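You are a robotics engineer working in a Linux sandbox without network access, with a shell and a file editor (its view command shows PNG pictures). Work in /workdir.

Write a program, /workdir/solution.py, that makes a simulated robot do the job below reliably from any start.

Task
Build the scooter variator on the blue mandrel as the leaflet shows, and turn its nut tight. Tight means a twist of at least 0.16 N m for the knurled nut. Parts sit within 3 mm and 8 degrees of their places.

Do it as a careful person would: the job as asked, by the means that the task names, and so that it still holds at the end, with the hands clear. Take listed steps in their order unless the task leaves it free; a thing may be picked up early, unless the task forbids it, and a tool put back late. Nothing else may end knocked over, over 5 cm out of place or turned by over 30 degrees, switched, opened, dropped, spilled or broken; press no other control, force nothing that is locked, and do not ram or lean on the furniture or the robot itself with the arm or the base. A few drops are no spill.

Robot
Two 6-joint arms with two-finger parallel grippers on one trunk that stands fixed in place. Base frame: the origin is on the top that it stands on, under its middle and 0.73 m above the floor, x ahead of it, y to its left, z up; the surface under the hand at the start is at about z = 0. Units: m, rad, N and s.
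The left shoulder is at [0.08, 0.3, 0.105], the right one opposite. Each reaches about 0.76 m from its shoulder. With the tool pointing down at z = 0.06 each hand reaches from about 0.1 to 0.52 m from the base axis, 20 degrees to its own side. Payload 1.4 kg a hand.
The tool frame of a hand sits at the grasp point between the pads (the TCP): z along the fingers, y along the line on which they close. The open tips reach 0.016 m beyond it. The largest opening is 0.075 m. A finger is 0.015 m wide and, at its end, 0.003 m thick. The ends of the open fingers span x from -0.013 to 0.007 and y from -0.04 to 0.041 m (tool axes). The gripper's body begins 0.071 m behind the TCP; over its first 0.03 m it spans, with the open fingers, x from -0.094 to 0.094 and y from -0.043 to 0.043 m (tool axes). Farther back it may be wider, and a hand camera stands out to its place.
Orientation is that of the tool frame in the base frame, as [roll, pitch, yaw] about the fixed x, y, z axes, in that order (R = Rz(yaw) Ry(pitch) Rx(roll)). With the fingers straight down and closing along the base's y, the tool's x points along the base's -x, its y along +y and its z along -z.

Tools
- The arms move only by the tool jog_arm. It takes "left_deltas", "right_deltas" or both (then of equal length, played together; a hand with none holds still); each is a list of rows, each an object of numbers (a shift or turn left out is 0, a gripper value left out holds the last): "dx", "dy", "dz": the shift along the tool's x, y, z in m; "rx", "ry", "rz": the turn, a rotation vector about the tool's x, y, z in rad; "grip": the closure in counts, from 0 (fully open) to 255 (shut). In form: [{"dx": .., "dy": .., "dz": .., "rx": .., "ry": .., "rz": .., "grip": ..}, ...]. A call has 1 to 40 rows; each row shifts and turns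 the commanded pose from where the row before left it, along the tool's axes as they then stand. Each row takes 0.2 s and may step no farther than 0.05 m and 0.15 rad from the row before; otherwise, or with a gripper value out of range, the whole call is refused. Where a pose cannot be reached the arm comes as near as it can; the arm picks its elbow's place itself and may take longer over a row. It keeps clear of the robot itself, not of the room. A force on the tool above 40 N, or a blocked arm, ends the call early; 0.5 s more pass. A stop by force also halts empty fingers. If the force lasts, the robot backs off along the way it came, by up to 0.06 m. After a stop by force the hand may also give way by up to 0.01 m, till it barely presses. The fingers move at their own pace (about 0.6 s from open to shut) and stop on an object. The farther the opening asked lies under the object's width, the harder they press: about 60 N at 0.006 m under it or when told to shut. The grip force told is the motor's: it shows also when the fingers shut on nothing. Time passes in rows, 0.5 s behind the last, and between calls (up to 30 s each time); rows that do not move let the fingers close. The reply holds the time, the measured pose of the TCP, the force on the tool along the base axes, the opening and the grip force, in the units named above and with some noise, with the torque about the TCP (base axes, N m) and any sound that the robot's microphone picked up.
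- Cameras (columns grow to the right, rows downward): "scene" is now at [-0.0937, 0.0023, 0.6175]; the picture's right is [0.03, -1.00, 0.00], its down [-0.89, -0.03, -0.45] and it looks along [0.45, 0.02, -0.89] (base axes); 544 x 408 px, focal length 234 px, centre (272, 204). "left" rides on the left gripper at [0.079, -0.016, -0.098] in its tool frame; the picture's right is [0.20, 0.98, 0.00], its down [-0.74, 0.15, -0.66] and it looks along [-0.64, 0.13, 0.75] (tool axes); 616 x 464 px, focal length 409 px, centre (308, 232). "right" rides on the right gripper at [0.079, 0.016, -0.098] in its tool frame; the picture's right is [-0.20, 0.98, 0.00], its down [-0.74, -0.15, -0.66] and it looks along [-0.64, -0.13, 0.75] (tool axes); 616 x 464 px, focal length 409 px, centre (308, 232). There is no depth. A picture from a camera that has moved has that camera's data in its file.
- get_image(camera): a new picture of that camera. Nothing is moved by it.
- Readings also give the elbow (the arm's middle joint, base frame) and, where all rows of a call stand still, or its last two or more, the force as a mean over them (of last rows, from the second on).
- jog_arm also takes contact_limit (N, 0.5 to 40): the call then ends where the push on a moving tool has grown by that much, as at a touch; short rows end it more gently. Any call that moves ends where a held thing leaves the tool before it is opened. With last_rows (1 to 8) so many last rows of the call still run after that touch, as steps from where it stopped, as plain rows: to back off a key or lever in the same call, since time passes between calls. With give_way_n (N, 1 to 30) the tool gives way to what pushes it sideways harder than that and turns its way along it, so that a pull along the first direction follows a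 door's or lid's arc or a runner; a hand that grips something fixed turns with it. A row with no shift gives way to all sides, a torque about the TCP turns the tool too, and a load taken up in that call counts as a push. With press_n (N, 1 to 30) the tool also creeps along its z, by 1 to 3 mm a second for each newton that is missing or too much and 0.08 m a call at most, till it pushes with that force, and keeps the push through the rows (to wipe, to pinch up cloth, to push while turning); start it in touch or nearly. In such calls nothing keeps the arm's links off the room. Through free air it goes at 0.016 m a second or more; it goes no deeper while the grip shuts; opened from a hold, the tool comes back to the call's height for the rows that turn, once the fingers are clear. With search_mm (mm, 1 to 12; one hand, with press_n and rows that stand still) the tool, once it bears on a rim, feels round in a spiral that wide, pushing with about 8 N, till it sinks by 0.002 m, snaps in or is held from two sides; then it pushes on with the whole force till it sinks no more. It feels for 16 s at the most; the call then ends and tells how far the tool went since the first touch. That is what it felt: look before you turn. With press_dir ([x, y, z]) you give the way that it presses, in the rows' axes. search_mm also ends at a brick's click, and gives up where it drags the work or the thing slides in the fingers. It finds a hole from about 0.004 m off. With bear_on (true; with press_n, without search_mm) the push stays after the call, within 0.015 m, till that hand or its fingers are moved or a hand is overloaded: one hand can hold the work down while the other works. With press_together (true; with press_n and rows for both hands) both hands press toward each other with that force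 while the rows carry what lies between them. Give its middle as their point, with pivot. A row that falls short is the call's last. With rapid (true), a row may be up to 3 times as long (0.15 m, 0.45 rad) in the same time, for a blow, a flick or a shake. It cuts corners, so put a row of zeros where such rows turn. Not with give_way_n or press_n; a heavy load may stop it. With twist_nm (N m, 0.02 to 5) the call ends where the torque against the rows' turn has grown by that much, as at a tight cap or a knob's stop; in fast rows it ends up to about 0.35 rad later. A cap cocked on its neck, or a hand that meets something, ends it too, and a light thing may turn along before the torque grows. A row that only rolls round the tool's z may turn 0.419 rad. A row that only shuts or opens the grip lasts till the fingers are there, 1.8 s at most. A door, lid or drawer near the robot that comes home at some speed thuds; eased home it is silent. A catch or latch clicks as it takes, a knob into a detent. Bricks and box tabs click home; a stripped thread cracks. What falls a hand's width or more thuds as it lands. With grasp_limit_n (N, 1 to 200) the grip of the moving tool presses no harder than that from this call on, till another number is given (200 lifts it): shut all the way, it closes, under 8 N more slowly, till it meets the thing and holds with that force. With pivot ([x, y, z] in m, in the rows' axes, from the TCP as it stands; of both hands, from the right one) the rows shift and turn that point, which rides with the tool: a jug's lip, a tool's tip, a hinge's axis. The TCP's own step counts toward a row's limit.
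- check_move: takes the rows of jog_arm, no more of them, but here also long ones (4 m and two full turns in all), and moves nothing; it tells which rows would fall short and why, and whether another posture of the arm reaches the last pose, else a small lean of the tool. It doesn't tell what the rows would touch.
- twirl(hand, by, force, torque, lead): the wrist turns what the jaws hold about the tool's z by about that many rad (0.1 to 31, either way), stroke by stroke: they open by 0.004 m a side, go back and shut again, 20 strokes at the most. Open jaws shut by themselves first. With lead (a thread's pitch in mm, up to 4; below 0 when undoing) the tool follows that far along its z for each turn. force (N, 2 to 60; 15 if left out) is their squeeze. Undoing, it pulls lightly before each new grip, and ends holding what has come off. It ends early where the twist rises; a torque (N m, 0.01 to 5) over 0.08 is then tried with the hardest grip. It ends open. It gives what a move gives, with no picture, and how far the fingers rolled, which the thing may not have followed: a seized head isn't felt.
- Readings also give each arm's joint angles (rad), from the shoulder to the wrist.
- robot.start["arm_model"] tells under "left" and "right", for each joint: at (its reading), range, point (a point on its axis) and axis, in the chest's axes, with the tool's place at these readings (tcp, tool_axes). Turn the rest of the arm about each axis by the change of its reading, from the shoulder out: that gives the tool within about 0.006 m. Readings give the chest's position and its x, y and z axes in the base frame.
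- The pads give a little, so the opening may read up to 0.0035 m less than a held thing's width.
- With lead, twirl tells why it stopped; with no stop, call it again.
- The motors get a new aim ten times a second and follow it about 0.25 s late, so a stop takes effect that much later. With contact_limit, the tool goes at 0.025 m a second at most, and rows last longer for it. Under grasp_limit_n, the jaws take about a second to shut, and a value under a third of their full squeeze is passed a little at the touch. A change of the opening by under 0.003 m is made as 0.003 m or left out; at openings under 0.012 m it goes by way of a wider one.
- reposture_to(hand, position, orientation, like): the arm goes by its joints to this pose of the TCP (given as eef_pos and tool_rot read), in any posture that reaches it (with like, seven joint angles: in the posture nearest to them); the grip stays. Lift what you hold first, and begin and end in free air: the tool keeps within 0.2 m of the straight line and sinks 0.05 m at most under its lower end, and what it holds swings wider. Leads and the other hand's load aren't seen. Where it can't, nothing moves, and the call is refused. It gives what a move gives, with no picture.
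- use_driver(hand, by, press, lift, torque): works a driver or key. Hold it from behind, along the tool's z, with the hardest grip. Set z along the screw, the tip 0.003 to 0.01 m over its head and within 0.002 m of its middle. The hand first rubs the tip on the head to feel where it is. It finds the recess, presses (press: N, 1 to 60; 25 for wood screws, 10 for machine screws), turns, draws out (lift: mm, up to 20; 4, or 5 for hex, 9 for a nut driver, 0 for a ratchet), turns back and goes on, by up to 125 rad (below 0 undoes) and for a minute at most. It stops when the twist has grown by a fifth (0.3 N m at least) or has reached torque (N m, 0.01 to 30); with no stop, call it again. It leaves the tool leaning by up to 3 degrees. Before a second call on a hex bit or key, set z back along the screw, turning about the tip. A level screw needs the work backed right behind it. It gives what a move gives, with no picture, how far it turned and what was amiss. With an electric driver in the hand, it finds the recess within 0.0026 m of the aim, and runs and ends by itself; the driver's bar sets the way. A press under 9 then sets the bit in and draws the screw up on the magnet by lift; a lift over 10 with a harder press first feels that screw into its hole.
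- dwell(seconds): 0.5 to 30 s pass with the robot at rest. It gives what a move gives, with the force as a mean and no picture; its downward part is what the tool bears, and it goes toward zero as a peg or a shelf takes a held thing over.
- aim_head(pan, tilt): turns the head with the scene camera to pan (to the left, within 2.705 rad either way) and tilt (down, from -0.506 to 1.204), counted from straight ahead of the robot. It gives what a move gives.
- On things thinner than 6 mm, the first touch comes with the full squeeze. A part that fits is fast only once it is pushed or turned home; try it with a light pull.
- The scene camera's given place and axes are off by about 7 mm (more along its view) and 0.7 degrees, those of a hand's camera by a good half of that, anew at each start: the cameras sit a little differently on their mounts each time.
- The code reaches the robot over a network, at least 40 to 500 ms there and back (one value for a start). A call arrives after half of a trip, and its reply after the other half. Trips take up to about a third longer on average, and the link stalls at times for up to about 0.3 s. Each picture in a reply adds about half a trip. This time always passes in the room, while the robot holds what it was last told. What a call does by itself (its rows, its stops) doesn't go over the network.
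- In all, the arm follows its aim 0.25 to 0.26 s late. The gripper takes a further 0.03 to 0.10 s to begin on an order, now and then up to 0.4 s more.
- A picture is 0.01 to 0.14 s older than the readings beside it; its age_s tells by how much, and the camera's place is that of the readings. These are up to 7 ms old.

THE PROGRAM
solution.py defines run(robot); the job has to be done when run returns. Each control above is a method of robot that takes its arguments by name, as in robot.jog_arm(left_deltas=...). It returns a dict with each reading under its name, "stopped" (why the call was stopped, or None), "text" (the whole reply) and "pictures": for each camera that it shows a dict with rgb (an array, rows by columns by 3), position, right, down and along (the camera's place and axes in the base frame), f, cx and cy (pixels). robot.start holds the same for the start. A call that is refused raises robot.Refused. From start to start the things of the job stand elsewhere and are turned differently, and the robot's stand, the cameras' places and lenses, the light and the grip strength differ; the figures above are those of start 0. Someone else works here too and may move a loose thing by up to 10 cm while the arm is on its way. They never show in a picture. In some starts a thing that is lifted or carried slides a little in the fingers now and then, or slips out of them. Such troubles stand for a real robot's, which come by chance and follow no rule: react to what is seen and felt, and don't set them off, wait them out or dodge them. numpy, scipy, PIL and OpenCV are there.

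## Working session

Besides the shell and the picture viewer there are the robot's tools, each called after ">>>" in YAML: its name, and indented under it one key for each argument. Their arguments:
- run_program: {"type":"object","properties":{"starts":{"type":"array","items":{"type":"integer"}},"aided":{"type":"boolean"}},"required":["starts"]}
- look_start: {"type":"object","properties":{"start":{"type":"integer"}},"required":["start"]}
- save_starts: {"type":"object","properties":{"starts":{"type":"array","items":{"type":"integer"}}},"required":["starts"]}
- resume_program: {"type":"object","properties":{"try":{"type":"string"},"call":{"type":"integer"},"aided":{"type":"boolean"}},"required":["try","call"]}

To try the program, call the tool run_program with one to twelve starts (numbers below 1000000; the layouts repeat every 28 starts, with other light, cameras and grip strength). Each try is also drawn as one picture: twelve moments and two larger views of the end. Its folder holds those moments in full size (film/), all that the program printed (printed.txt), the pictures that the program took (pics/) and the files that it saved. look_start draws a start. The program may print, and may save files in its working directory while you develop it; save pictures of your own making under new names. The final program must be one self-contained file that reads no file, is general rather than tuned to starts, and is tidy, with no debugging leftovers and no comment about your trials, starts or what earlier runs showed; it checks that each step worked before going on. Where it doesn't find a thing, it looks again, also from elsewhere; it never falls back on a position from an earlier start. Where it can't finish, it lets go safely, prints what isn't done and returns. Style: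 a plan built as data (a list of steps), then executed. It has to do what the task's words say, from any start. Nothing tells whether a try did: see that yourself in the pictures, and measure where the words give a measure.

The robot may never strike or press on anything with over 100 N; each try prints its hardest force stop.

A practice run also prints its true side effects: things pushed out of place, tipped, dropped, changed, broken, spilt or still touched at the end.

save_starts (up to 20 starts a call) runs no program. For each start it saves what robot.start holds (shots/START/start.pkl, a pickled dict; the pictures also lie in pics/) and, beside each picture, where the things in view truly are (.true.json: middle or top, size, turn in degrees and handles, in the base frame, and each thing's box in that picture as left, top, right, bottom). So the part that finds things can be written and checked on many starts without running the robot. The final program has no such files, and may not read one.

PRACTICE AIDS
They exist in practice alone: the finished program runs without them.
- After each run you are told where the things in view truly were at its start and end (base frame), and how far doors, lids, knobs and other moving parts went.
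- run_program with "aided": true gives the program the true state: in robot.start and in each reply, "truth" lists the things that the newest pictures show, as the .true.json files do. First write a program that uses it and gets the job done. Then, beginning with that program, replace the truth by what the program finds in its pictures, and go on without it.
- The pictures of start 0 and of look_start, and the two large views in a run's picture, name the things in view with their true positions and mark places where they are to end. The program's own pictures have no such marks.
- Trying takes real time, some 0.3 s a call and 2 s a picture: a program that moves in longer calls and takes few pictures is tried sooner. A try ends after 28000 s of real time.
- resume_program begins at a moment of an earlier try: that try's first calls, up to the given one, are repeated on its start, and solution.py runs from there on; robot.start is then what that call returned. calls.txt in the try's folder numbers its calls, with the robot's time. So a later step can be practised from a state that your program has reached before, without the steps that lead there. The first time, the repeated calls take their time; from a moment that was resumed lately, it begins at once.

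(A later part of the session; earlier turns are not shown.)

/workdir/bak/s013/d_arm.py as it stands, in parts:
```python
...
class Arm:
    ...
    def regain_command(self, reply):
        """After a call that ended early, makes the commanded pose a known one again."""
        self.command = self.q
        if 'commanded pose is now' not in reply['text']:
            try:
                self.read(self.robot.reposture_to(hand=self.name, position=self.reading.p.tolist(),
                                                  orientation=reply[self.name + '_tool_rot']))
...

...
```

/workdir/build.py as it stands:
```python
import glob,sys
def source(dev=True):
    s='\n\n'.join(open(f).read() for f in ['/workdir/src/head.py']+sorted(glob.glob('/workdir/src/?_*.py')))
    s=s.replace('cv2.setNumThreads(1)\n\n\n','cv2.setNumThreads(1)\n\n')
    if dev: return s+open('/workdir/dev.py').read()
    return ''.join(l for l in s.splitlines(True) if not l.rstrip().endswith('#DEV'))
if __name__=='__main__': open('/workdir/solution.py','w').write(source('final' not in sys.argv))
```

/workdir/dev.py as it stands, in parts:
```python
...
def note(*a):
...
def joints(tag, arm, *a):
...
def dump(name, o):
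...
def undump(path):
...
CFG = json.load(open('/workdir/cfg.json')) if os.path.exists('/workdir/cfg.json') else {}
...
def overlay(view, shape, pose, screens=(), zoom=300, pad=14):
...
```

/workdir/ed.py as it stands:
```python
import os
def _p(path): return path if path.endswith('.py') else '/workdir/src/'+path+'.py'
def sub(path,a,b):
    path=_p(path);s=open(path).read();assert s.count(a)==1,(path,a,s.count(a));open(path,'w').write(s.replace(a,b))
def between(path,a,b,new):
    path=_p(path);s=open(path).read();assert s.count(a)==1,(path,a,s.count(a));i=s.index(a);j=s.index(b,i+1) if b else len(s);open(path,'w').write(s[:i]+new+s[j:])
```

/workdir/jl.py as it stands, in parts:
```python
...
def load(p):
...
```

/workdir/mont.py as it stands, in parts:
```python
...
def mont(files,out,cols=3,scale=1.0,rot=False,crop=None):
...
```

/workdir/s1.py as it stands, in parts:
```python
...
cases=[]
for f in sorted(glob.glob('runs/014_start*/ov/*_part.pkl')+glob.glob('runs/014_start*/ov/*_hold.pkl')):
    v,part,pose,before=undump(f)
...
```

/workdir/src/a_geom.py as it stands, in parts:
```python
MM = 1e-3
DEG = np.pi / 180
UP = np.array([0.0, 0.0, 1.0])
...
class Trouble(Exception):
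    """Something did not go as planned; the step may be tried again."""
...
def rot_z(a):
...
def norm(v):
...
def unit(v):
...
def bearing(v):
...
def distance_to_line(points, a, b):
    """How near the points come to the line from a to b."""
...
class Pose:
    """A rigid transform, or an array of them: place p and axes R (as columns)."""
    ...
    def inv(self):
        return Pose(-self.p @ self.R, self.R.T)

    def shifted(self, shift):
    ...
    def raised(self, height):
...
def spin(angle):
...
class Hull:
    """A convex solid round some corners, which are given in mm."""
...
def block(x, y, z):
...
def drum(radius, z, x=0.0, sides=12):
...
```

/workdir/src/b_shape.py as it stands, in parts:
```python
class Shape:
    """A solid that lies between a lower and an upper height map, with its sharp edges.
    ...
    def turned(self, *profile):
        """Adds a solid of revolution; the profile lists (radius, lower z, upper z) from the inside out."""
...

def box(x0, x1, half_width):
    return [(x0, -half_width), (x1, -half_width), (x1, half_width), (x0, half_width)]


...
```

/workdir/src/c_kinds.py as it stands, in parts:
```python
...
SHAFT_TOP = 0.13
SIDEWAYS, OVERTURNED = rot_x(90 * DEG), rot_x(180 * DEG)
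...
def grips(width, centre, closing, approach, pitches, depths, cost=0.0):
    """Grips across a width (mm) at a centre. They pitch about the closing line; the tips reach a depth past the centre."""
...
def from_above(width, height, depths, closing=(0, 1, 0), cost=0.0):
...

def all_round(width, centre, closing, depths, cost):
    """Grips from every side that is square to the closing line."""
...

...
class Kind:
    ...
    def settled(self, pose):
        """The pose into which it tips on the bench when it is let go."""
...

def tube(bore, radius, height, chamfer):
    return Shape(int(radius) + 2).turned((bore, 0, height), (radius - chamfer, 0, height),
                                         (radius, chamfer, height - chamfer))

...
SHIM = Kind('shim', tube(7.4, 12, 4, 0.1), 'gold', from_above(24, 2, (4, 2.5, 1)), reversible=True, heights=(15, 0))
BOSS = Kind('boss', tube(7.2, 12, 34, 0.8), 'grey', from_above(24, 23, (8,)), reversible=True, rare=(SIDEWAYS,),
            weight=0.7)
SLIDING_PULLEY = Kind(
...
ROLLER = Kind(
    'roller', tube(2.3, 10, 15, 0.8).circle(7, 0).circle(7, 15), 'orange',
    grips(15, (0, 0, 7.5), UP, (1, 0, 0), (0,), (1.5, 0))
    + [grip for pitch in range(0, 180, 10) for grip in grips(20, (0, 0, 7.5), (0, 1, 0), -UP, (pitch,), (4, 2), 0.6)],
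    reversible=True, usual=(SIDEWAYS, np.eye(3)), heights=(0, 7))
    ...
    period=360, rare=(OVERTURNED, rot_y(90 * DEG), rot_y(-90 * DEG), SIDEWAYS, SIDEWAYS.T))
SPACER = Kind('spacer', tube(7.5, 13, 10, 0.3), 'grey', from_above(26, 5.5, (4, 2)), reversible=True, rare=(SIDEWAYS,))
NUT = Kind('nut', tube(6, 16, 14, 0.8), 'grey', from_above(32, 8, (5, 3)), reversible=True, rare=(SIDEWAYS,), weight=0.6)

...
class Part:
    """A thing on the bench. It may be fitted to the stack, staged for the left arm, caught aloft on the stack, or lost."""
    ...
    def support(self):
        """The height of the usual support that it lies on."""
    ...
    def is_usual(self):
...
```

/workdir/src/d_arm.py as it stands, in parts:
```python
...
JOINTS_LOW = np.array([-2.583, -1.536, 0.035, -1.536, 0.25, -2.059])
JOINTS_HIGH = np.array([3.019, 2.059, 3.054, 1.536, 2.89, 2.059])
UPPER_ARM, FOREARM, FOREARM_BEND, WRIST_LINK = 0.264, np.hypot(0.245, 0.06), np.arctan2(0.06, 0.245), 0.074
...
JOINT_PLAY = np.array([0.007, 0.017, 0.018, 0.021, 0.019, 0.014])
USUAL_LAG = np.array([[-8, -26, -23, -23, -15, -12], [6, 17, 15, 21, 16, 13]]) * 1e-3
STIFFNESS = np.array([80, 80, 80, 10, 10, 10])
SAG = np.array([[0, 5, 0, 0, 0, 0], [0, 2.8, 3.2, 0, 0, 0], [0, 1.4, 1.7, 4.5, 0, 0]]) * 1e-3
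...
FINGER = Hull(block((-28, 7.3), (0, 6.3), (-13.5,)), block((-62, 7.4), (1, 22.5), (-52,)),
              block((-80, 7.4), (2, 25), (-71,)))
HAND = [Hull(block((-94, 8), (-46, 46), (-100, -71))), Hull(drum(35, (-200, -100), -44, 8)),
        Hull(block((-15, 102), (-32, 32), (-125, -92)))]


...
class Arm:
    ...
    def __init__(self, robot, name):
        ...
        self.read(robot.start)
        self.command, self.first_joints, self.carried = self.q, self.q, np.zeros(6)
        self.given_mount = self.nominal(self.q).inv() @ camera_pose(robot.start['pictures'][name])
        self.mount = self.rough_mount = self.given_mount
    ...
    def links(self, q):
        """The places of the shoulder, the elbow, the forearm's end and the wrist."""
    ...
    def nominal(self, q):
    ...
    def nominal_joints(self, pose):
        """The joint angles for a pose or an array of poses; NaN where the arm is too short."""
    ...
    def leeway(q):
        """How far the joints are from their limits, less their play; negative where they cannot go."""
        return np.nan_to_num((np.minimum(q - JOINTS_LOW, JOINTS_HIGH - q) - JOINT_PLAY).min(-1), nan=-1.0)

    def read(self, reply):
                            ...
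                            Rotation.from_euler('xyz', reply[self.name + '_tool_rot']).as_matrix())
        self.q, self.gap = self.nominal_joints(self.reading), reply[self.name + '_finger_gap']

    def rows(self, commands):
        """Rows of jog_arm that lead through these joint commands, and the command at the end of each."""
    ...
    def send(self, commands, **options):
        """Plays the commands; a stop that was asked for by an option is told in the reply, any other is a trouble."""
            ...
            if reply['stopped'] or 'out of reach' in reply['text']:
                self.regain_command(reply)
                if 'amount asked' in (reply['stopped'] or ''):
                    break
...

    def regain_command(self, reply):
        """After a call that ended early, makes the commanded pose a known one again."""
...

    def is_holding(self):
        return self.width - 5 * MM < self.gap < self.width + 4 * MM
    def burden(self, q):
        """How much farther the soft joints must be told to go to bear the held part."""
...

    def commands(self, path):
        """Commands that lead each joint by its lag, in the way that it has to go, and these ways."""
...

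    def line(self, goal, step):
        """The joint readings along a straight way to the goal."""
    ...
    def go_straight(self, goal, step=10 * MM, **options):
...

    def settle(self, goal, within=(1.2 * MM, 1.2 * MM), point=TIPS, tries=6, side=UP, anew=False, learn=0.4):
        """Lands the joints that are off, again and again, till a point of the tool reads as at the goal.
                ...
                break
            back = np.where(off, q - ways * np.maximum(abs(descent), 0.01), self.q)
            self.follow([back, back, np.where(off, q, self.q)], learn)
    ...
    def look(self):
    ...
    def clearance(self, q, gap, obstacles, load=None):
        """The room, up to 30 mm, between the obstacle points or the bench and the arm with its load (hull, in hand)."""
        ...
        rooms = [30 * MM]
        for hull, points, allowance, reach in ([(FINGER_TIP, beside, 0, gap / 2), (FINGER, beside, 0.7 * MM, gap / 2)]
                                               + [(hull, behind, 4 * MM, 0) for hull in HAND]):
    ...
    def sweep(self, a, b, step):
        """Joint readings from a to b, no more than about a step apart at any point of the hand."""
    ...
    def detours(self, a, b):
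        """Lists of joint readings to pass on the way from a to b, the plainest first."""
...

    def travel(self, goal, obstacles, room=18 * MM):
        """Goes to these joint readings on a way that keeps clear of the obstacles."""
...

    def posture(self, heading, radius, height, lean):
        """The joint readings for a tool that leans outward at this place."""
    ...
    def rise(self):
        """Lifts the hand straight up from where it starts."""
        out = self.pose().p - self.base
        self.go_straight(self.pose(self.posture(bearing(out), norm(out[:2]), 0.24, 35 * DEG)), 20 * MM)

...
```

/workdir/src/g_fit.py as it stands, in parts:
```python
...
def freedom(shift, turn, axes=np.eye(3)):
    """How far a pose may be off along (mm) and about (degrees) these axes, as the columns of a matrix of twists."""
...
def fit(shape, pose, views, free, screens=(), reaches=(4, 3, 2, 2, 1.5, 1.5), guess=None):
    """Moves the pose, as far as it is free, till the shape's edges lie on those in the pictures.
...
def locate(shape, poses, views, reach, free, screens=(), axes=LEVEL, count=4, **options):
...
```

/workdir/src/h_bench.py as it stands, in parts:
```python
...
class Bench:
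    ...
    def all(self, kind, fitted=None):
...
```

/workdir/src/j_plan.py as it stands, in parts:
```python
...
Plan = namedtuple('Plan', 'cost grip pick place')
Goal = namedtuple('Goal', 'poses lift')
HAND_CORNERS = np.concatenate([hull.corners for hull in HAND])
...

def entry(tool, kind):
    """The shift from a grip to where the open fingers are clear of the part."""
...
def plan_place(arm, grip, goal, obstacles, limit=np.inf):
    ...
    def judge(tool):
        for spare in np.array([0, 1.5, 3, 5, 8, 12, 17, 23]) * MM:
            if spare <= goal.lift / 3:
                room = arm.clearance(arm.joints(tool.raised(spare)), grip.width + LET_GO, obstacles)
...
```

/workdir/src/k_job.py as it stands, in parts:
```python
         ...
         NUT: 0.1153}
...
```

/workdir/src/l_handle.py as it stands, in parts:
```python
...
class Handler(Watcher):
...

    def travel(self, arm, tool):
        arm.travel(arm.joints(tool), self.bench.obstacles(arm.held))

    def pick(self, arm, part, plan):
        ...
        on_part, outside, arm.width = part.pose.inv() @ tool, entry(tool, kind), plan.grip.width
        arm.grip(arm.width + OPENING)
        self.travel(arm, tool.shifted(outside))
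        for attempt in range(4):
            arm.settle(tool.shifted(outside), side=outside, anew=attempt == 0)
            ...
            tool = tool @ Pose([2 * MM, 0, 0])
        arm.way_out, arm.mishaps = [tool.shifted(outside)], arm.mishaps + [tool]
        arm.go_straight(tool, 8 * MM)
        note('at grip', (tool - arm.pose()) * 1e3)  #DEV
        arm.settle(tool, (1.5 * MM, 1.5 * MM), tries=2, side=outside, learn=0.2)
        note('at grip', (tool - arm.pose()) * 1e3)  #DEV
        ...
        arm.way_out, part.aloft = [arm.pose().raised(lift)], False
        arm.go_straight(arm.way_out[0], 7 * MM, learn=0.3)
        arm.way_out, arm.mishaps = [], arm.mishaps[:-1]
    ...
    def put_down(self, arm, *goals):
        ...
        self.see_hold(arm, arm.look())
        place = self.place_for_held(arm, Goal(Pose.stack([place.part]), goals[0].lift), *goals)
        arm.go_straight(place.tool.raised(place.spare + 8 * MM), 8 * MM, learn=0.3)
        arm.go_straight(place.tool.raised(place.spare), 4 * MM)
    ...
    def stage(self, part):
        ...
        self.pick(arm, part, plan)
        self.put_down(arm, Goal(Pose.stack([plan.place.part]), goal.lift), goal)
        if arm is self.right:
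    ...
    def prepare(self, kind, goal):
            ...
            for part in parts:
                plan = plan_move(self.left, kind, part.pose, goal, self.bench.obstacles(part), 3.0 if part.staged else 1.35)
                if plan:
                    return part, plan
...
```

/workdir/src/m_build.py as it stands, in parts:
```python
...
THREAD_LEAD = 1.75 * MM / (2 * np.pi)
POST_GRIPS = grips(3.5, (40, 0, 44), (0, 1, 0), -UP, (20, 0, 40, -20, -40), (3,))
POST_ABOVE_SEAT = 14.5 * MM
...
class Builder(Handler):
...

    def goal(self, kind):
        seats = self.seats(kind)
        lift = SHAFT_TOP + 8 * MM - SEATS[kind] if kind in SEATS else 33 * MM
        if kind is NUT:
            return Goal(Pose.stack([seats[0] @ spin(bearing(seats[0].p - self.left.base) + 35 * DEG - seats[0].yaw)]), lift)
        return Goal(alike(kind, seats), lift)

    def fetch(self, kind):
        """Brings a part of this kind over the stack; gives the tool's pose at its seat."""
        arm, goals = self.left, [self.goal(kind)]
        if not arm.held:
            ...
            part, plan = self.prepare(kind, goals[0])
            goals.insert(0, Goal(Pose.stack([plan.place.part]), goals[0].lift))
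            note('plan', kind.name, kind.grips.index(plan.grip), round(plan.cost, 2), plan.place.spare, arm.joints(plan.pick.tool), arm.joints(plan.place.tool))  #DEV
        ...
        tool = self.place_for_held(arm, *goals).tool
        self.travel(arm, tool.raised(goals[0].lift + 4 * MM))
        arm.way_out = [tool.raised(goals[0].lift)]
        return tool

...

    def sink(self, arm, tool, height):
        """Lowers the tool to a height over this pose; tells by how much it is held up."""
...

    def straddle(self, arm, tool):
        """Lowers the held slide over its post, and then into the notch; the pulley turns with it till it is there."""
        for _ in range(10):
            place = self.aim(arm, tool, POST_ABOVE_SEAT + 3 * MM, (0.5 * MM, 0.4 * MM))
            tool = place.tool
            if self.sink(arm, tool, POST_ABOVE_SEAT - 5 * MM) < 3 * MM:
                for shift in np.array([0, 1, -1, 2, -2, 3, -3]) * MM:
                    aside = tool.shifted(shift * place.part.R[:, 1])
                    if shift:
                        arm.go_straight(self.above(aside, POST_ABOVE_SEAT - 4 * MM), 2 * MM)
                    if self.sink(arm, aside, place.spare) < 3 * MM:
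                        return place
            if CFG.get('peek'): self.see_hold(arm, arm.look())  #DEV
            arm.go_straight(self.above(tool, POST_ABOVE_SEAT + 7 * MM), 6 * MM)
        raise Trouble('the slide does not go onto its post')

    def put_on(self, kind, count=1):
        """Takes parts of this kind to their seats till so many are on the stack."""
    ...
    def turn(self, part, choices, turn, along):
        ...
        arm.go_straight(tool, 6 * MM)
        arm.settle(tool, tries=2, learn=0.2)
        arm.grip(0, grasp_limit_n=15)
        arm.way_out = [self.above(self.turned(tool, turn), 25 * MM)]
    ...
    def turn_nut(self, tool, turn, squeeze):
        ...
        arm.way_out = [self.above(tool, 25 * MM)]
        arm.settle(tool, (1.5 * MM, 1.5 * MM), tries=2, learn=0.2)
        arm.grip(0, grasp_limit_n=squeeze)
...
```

View /workdir/v/m.png

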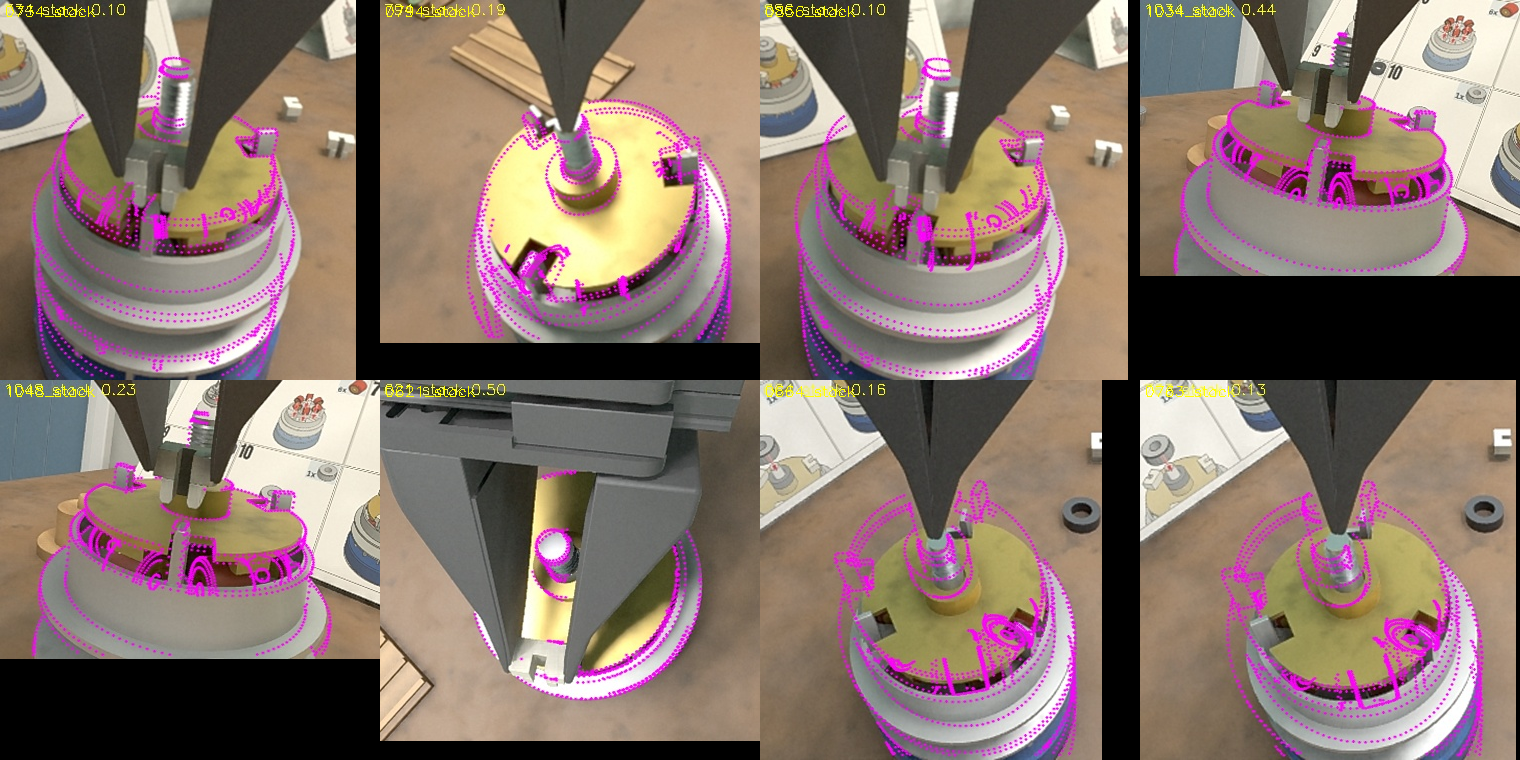

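```bash
cd /workdir; cat > u8.py <<'E'
exec(open('off.py').read())
cases=[];ims=[];bad=[]
for f in sorted(glob.glob('runs/014_start*/ov/*_part.pkl')):
    v,part,pose,before=undump(f)
    if part.kind is not ROLLER: continue
    s=fit(ROLLER.shape,pose,[v],freedom((1,1,1),(.5,.5,3))).score
    cases.append((f,s))
print(len(cases),np.sort([round(s*100) for f,s in cases]))
cases.sort(key=lambda c:c[1])
for f,s in cases[:10]+cases[10::len(cases)//10][:10]:
    v,part,pose,before=undump(f)
    im=overlay(v,ROLLER.shape,pose,(),320); cv2.putText(im,f[14:-9].replace('/ov/',' ')+' %.2f'%s,(2,12),0,.5,(0,255,255)); ims.append(im)
mont(ims,'v/m.png',5); dump('v/rollers',cases)
E
timeout 500 python u8.py; cat > u9.py <<'E'
exec(open('off.py').read())
from jl import load
arm=undump('cache/13.pkl')[0][0]
out=[]
for p in glob.glob('runs/01[1-4]_start*/joints.pkl'):
    for r in load(p):
        if r[0]=='look' or len(r)!=12: continue
        tag,n,name,q,cmd,held,before,path,commands,ways,learn,carried=r
        if name=='left' and abs(cmd[5])>1.45 and tag in('travel','settle'): out.append((p[5:16],n,*cmd[3:],(cmd-q)[5]))
out.sort(key=lambda o:-abs(o[-1]))
def d(q456):
    q=np.r_[0,.3,1.5,q456];L=arm.links(q);return distance_to_line(arm.nominal(q)(block((60,102),(-32,32),(-125,-92))*MM),L[1],L[2])
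for o in out[:14]: print(o[0],o[1],np.round(o[2:],2).tolist(),round(d(o[2:5])*1e3))
ok=sorted((round(d(o[2:5])*1e3),np.round(o[2:],2).tolist()) for o in out if abs(o[-1])<.025); print(len(ok),ok[:12])
E
timeout 300 python u9.py
```

```text
104 [31 32 34 35 38 38 38 40 40 40 40 41 41 41 41 41 41 41 42 42 42 42 42 43 43 43 43 43 43 43 43 44 44 44 44 44 45 45 45 45 45 45 45 45 46 46 46 46 46 46 46 47 47 47 47 47 47 48 48 48 48 48 48 48 49 49 49 49 49 49 50 50 50
 50 50 50 50 51 51 51 51 51 51 52 52 52 52 53 53 53 54 54 54 54 55 55 56 56 58 59 59 63 66 67]
014_start5/ 894 [1.49, 1.23, 2.02, 0.21] 139
014_start5/ 591 [1.49, 1.22, 2.02, 0.2] 139
014_start5/ 282 [1.49, 1.23, 2.02, 0.2] 139
014_start5/ 1203 [1.49, 1.23, 2.02, 0.2] 139
014_start5/ 45 [1.27, 1.22, 2.01, 0.12] 139
014_start5/ 573 [1.26, 1.32, 2.03, 0.07] 145
014_start5/ 879 [1.26, 1.32, 2.03, 0.07] 145
014_start5/ 1188 [1.26, 1.32, 2.03, 0.07] 145
014_start5/ 264 [1.26, 1.33, 2.03, 0.07] 145
014_start5/ 517 [1.17, 1.32, 2.02, 0.06] 145
014_start5/ 1132 [1.18, 1.32, 2.02, 0.06] 145
014_start5/ 823 [1.17, 1.32, 2.02, 0.06] 145
014_start5/ 208 [1.18, 1.32, 2.02, 0.06] 145
014_start2/ 784 [1.4, 2.0, -1.74, -0.06] 133
669 [(102, [1.38, 0.73, 1.52, -0.02]), (103, [1.28, 0.73, 1.53, 0.0]), (103, [1.28, 0.73, 1.55, 0.02]), (104, [1.27, 0.74, 1.54, -0.0]), (104, [1.27, 0.74, 1.54, 0.0]), (104, [1.27, 0.74, 1.54, -0.0]), (104, [1.27, 0.74, 1.54, 0.0]), (104, [1.27, 0.74, 1.54, 0.0]), (104, [1.27, 0.74, 1.55, 0.01]), (104, [1.27, 0.74, 1.55, 0.02]), (104, [1.27, 0.75, 1.55, 0.01]), (104, [1.28, 0.74, 1.54, -0.0])]
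```

View /workdir/v/m.png

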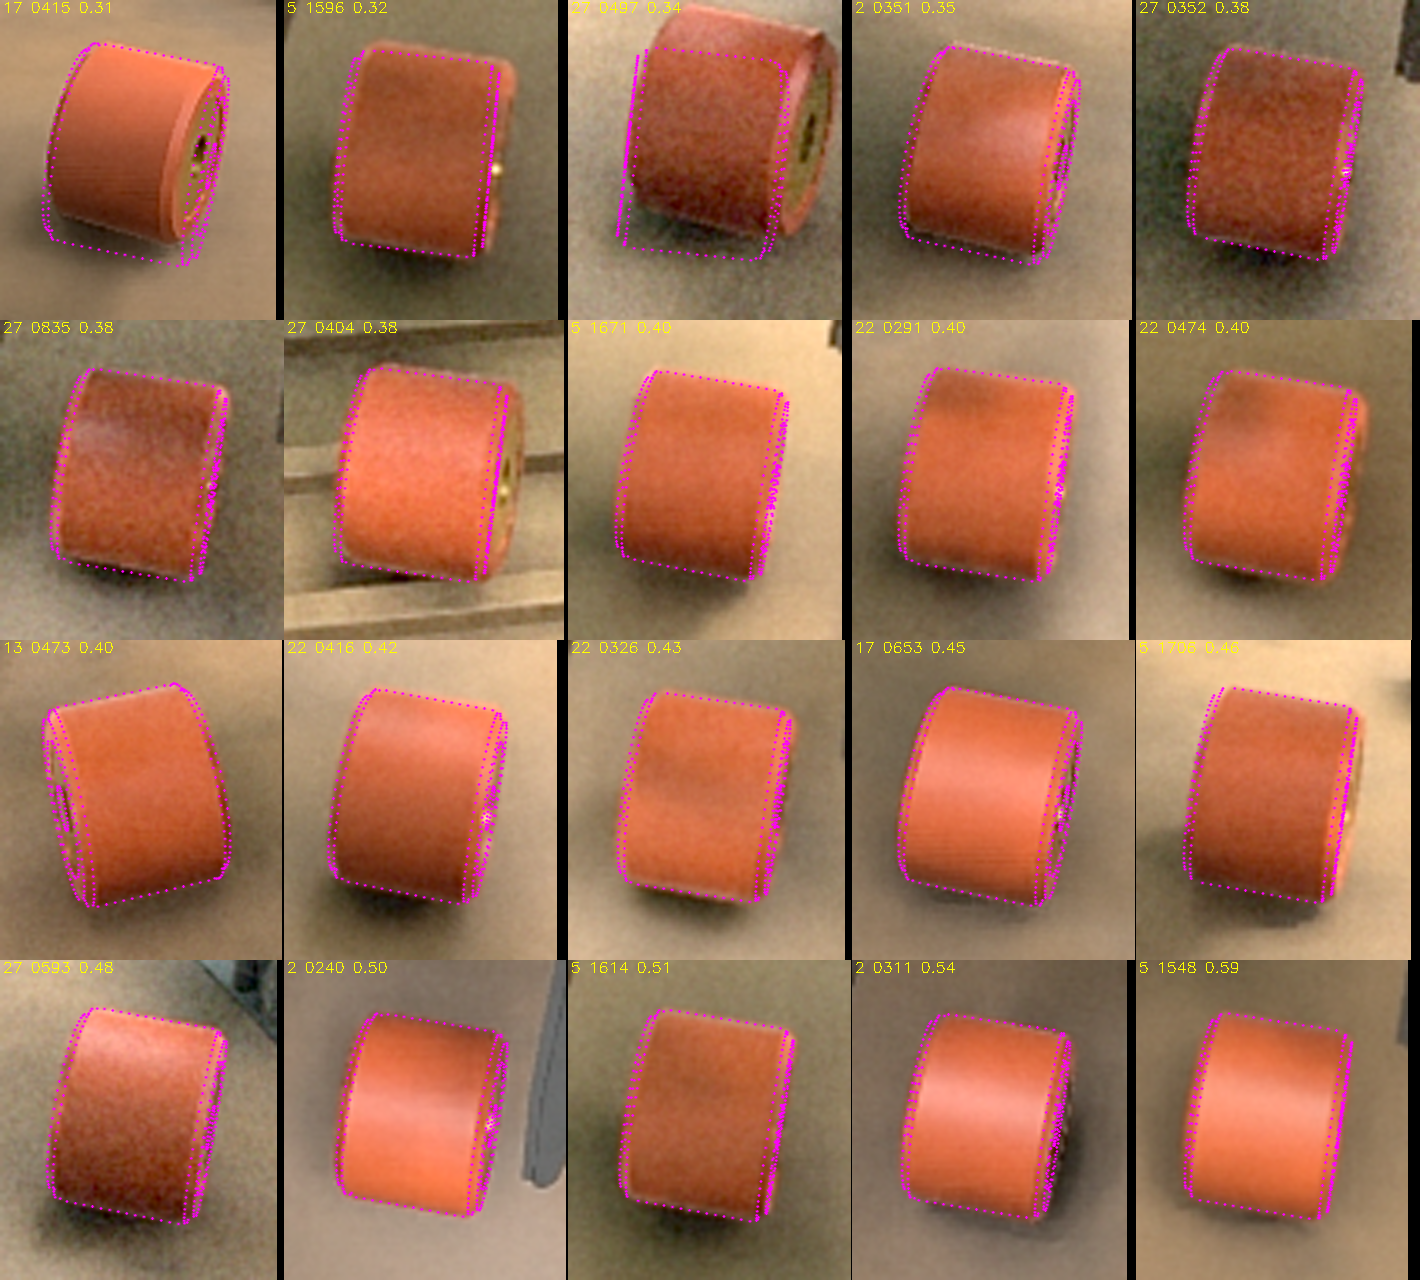

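```bash
cd /workdir; cat > e6.py <<'E'
from ed import *
sub('a_geom','''        return Pose(-self.p @ self.R, self.R.T)
''','''        R = np.linalg.inv(self.R)
        return Pose(-R @ self.p, R)
''')
sub('b_shape','''def box(x0, x1, half_width):''','''class Barrel(Shape):
    """A convex solid that is known by its silhouette, and by the rings on an end that faces the eye."""

    def outline(self, eye):
        points, tangents = super().outline(eye)
        across = unit(np.cross(tangents, eye - points))
        sides = self.points @ across.T - (points * across).sum(1)
        telling = np.minimum(sides.max(0), -sides.min(0)) < 0.08 * MM
        telling |= (norm(points[:, :2]) < 0.8 * self.radius) & (abs(unit(eye - self.middle)[2]) > 0.45)
        return points[telling], tangents[telling]


def box(x0, x1, half_width):''')
sub('c_kinds','''def tube(bore, radius, height, chamfer):
    return Shape(int(radius) + 2).turned((bore, 0, height), (radius - chamfer, 0, height),
                                         (radius, chamfer, height - chamfer))''','''def tube(bore, radius, height, chamfer, sort=Shape):
    return sort(int(radius) + 2).turned((bore, 0, height), (radius - chamfer, 0, height),
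                                        (radius, chamfer, height - chamfer))''')
sub('c_kinds','tube(2.3, 10, 15, 0.8)','tube(2.3, 10, 15, 0.8, Barrel)')
sub('c_kinds','''def all_round(''','''def when_lying(width, height):
    """Slanted grips by which a ring that lies on its side can be set upright."""
    return [grip for side in (1, -1)
            for grip in grips(width, (0, 0, height), (0, 1, 0), -UP, side * np.array([55, 65, 75]), (3,), 0.5)]


def all_round(''')
sub('c_kinds','''from_above(24, 23, (8,)), reversible=True, rare=(SIDEWAYS,),
            weight=0.7)''','''from_above(24, 23, (8,)) + when_lying(24, 21), reversible=True,
            rare=(SIDEWAYS,), weight=0.7)''')
sub('c_kinds','''from_above(26, 5.5, (4, 2)), reversible=True, rare=(SIDEWAYS,))''','''from_above(26, 5.5, (4, 2)) + when_lying(26, 7), reversible=True,
              rare=(SIDEWAYS,))''')
sub('c_kinds','''from_above(32, 8, (5, 3)), reversible=True, rare=(SIDEWAYS,), weight=0.6)''','''from_above(32, 8, (5, 3)) + when_lying(32, 9), reversible=True,
           rare=(SIDEWAYS,), weight=0.6)''')

# ---- arm
sub('d_arm','''USUAL_LAG = np.array([[-8, -26, -23, -23, -15, -12], [6, 17, 15, 21, 16, 13]]) * 1e-3
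''','''USUAL_LAG = np.array([[-8, 0, -21, -24, -16, -14], [7, 5, 14, 23, 16, 13]]) * 1e-3
LAG_BY_REACH = np.array([[0, -23, 0, 0, 0, 0], [0, 12.5, 0, 0, 0, 0]]) * 1e-3
''')
sub('d_arm','''HAND = [Hull(block((-94, 8), (-46, 46), (-100, -71))), Hull(drum(35, (-200, -100), -44, 8)),
        Hull(block((-15, 102), (-32, 32), (-125, -92)))]
''','''FINGER_ROOM = Hull(FINGER.corners / MM, block((-28, 7.3), (-4.5,), (-17,)), block((-80, 7.4), (-4.5,), (-71,)))
HAND = [Hull(block((-94, 8), (-46, 46), (-100, -71)), block((-84, -60), (-46, 46), (-57,))),
        Hull(drum(35, (-200, -100), -44, 8)), Hull(block((-15, 102), (-32, 32), (-125, -92)))]
''')
sub('d_arm','(FINGER, beside, 0.7 * MM, gap / 2)','(FINGER_ROOM, beside, 0.7 * MM, gap / 2)')
sub('d_arm','''        return np.nan_to_num((np.minimum(q - JOINTS_LOW, JOINTS_HIGH - q) - JOINT_PLAY).min(-1), nan=-1.0)
''','''        limits = (np.minimum(q - JOINTS_LOW, JOINTS_HIGH - q) - JOINT_PLAY).min(-1)
        wrist = np.max([1.62 - abs(q[..., 5]), 1.05 - q[..., 3], (q[..., 4] - np.pi / 2) * np.sign(q[..., 5]) + 0.12], 0)
        return np.nan_to_num(np.minimum(limits, wrist), nan=-1.0)
''')
sub('d_arm','''        self.q, self.gap = self.nominal_joints(self.reading), reply[self.name + '_finger_gap']
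''','''        self.q, self.gap = self.nominal_joints(self.reading), reply[self.name + '_finger_gap']
        self.angles = list(reply[self.name + '_joint angles'])
''')
between('d_arm','    def regain_command','    def is_holding','''    def anchor(self):
        """Makes sure that the robot's commanded pose is the one that is reckoned with here."""
        pose = self.nominal(self.command)
        try:
            self.read(self.robot.reposture_to(hand=self.name, position=pose.p.tolist(), like=self.angles,
                                              orientation=Rotation.from_matrix(pose.R).as_euler('xyz').tolist()))
        except self.robot.Refused as refusal:
            print(f'The {self.name} arm keeps its aim: {refusal}')

''')
sub('d_arm','''                self.regain_command(reply)
''','''                self.command = self.q
                if 'commanded pose is now' not in reply['text']:
                    self.anchor()
''')
sub('d_arm','''        self.command, self.first_joints, self.carried = self.q, self.q, np.zeros(6)
''','''        self.command = self.first_joints = self.q
''')
between('d_arm','    def commands','    def line','''    def lags(self, q):
        """By how much the commands have to lead the joints downward and upward; the shoulder's friction grows with reach."""
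        return self.lag + LAG_BY_REACH * (np.sin(q[1]) + np.sin(q[1] + q[2] - FOREARM_BEND)) + self.burden(q)

    def commands(self, path):
        """Commands that lead each joint in the way that it has to go, or leave it stuck; and these ways."""
        commands, ways, last = [], np.zeros(6), self.q
        for q in path:
            moving = abs(q - last) > 0.0015
            ways, last = np.where(moving, np.sign(q - last), ways), np.where(moving, q, last)
            down, up = self.lags(q)
            commands.append(np.clip(q + (up + down) / 2 + ways * (up - down) / 2, JOINTS_LOW + 0.004, JOINTS_HIGH - 0.004))
        return commands, ways

    def follow(self, path, learn=0.0, rest=2, **options):
        """Moves through these joint readings; a short move through free air may teach the lags."""
        commands, ways = self.commands(path)
        before = self.q, self.command, self.lag.copy()  #DEV
        reply = self.send(commands + commands[-1:] * rest, **options)
        joints(sys._getframe(1).f_code.co_name, self, before, path, commands, ways, learn, self.burden(path[-1]))  #DEV
        surprise = learn * np.clip(path[-1] - self.q, -0.01, 0.01)
        self.lag = np.clip(self.lag + np.where([ways < 0, ways > 0], surprise, 0), USUAL_LAG - 0.012, USUAL_LAG + 0.012)
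        return reply

''')
sub('d_arm','anew=False, learn=0.4)','anew=False, learn=0.25)')
sub('d_arm','''            back = np.where(off,''','''            if attempt == 3:
                self.anchor()
            back = np.where(off,''')
between('d_arm','    def travel','    def posture','''    def room(self, q, obstacles):
        return self.clearance(q, self.gap, obstacles, self.load())

    def way_up(self, q, obstacles):
        """Joint readings from these straight upward, as far as that gains the room that it takes to travel."""
        if self.leeway(q) < -0.03:
            raise Trouble(f'the {self.name} arm cannot reach')
        path, room = [q], self.room(q, obstacles)
        for height in np.arange(1, 9) * 10 * MM:
            higher = self.joints(self.pose(q).raised(height))
            if room > 10 * MM or self.leeway(higher) < 0 or (more := self.room(higher, obstacles)) < room - MM:
                break
            path, room = path + [higher], more
        return path

    def cross(self, goal, obstacles):
        """Goes to these joint readings on a way that keeps clear of the obstacles."""
        ends = [(self.pose(q), self.room(q, obstacles)) for q in (self.q, goal)]

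        def is_clear(q):
            here = self.pose(q)
            need = min(18 * MM, *(has - 1.5 * MM + 0.12 * norm(here.p - end.p) for end, has in ends))
            return self.room(q, obstacles) >= need

        for vias in self.detours(self.q, goal):
            legs = list(zip([self.q] + vias, vias + [goal]))
            if all(is_clear(q) for a, b in legs for q in self.sweep(a, b, 15 * MM)):
                path = [q for a, b in legs for q in self.sweep(a, b, 34 * MM) + [b]]
                path[-2] = 0.8 * path[-1] + 0.2 * (path[-3] if len(path) > 2 else self.q)
                rows = self.rows(self.commands(path)[0])[0]
                if 'every row' in self.robot.check_move(**{self.name + '_deltas': rows[:40]})['text']:
                    self.follow(path)
                    return self.anchor()
        raise Trouble(f'the {self.name} arm finds no free way')

    def travel(self, goal, obstacles, stay_above=False):
        """Goes to these joint readings; where there is little room, it leaves upward and arrives from above."""
        down = self.way_up(goal, obstacles)[::-1]
        up = self.way_up(self.q, obstacles)[1:] if self.leeway(self.q) > 0 else []
        if up:
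            self.follow(up)
        self.cross(down[0], obstacles)
        if down[1:] and not stay_above:
            self.settle(self.pose(down[0]), (2 * MM, 2 * MM), tries=2)
            self.follow(down[1:])

''')
sub('d_arm','''        out = self.pose().p - self.base
''','''        self.anchor()
        out = self.pose().p - self.base
''')

# ---- planning
sub('j_plan',"Goal = namedtuple('Goal', 'poses lift')","Goal = namedtuple('Goal', 'poses lift drop', defaults=(12 * MM,))")
sub('j_plan','if spare <= goal.lift / 3:','if spare <= goal.drop:')
sub('j_plan','''def entry(tool, kind):''','''def narrowed(goal, pose):
    return goal._replace(poses=Pose.stack([pose]))


def entry(tool, kind):''')
sub('l_handle','Goal(Pose.stack([place.part]), goals[0].lift)','narrowed(goals[0], place.part)')
sub('l_handle','Goal(Pose.stack([plan.place.part]), goal.lift)','narrowed(goal, plan.place.part)')
sub('m_build','Goal(Pose.stack([plan.place.part]), goals[0].lift)','narrowed(goals[0], plan.place.part)')
sub('l_handle','''    def travel(self, arm, tool):
        arm.travel(arm.joints(tool), self.bench.obstacles(arm.held))''','''    def travel(self, arm, tool, stay_above=False):
        arm.travel(arm.joints(tool), self.bench.obstacles(arm.held), stay_above)''')
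sub('l_handle','''        arm.grip(arm.width + OPENING)
        self.travel(arm, tool.shifted(outside))
''','''        arm.mishaps.append(tool)
        arm.grip(arm.width + OPENING)
        self.travel(arm, tool.shifted(outside))
''')
sub('l_handle','''        arm.way_out, arm.mishaps = [tool.shifted(outside)], arm.mishaps + [tool]
''','''        arm.way_out = [tool.shifted(outside)]
''')
sub('l_handle','tries=2, side=outside, learn=0.2)','tries=3, side=outside, learn=0.1)')
sub('l_handle','7 * MM, learn=0.3)','7 * MM, learn=0.2)')
sub('l_handle','8 * MM, learn=0.3)','8 * MM, learn=0.2)')
sub('l_handle','''                plan = plan_move(self.left, kind, part.pose, goal, self.bench.obstacles(part), 3.0 if part.staged else 1.35)
''','''                limit = 3.0 if part.staged or not part.is_usual() else 1.35
                plan = plan_move(self.left, kind, part.pose, goal, self.bench.obstacles(part), limit)
''')

# ---- building
between('m_build','    def goal','    def fetch','''    def goal(self, kind):
        seats = self.seats(kind)
        if kind not in SEATS:
            return Goal(alike(kind, seats), 33 * MM, 11 * MM if kind is ROLLER else 3 * MM)
        lift = SHAFT_TOP + 8 * MM - SEATS[kind]
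        if kind is NUT:
            return Goal(Pose.stack([seats[0] @ spin(bearing(seats[0].p - self.left.base) + 35 * DEG - seats[0].yaw)]), lift)
        return Goal(alike(kind, seats), lift, lift / 3)

''')
sub('m_build','''        self.travel(arm, tool.raised(goals[0].lift + 4 * MM))
        arm.way_out = [tool.raised(goals[0].lift)]
''','''        self.travel(arm, tool.raised(goals[0].lift + 4 * MM), stay_above=True)
        arm.way_out = [arm.pose()]
''')
between('m_build','    def aim','    def sink','''    def aim(self, arm, tool, lift, within, inward=0.0):
        """Brings the held part over its seat, by pictures that show both; tells how to put it there."""
        part, kind = arm.held, arm.held.kind
        for attempt in range(7):
            view, wanted = arm.look(), tool @ arm.in_hand
            self.see_hold(arm, view)
            if not kind.large:
                self.see_stack(view, part)
            seat = nearest_alike(kind, self.seats(kind), wanted)
            tool, over = seat @ arm.in_hand.inv(), self.above(seat.shifted(-inward * seat.R[:, 0]), lift)
            error = (over(kind.shape.middle) - part.middle) @ rot_z(-arm.side * arm.q[0])
            askew = norm((seat - part.pose)[3:])
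            note('aim', error * 1e3, round(askew / DEG, 1))  #DEV
            if attempt and (abs(error) < (*within, 2.5 * MM)).all() and askew < 2 * DEG:
                break
            if attempt == 0:
                arm.go_straight((over @ arm.in_hand.inv()).raised(5 * MM))
            arm.settle(over @ arm.in_hand.inv(), within, arm.in_hand(kind.shape.middle), anew=attempt == 0)
        return self.place_for_held(arm, narrowed(self.goal(kind), seat))

''')
between('m_build','    def straddle','    def put_on','''    def straddle(self, arm, tool):
        """Lowers the held slide over its post, leans it on the post and lets it down into the notch."""
        for _ in range(4):
            place = self.aim(arm, tool, POST_ABOVE_SEAT + 3 * MM, (0.8 * MM, 0.7 * MM), 2 * MM)
            tool, level = place.tool, place.part.R[:, :2] * MM
            if self.sink(arm, tool.shifted(level @ (-2, 0)), POST_ABOVE_SEAT - 5 * MM) < 2.5 * MM:
                for lean in ((2.5, 0), (4, 1.5), (4, -1.5), (1, 0)):
                    arm.go_straight(self.above(tool.shifted(level @ lean), POST_ABOVE_SEAT - 4 * MM), 2 * MM)
                    if self.sink(arm, tool.shifted(level @ lean), place.spare) + place.spare < 5.5 * MM:
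                        return place
            if CFG.get('peek'): self.see_hold(arm, arm.look())  #DEV
            arm.go_straight(arm.pose().raised(12 * MM), 6 * MM)
        raise Trouble('the slide does not go onto its post')

''')
sub('m_build','tries=2, learn=0.2)\n        arm.grip(0, grasp_limit_n=15)','tries=2, learn=0.1)\n        arm.grip(0, grasp_limit_n=15)')
sub('m_build','(1.5 * MM, 1.5 * MM), tries=2, learn=0.2)','(1.5 * MM, 1.5 * MM), tries=2, learn=0.1)')
sub('m_build',"grips(3.5, (40","grips(4, (40")
E
python e6.py; python build.py; python chk.py | tail -5; cat > u10.py <<'E'
exec(open('off.py').read())
cases=undump('v/rollers.pkl');ims=[];S=[]
for i,(f,s) in enumerate(cases):
    v,part,pose,before=undump(f)
    level=ROLLER.settled(before).raised(Part(ROLLER,before).support())
    r=locate(ROLLER.shape,[level.turned(t*DEG,before(ROLLER.shape.middle)) for t in (0,-10,10,-20,20)],[v],7*MM,freedom((3,3,1.2),(.5,.5,10)))
    S.append(round(r.score*100))
    if i<10 or i%10==0:
        im=overlay(v,ROLLER.shape,r.pose,(),320); cv2.putText(im,f[14:-9].replace('/ov/',' ')+' %.2f'%r.score,(2,12),0,.5,(0,255,255)); ims.append(im)
print(S); mont(ims[:20],'v/m.png',5)
E
timeout 500 python u10.py
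```

```text
attr? self CORNERS 947
attr? self CELL 255
attr? self CELL 231
unused defs ['persistent_id', 'persistent_load', 'reducer_override']
long lines [419, 1163, 1300, 1650, 1944, 1949, 2308]
[42, 30, 32, 40, 53, 51, 41, 32, 50, 56, 41, 47, 42, 42, 48, 52, 55, 54, 54, 48, 51, 36, 53, 48, 54, 54, 54, 47, 59, 54, 55, 58, 58, 56, 55, 61, 57, 62, 54, 55, 65, 48, 61, 63, 54, 50, 45, 59, 61, 41, 61, 60, 59, 54, 14, 59, 63, 56, 56, 63, 54, 54, 54, 52, 63, 58, 62, 63, 62, 61, 69, 54, 55, 58, 59, 64, 66, 60, 59, 63, 61, 54, 54, 56, 62, 59, 60, 58, 67, 68, 56, 63, 66, 51, 67, 64, 64, 54, 57, 66, 68, 59, 76, 73]
```

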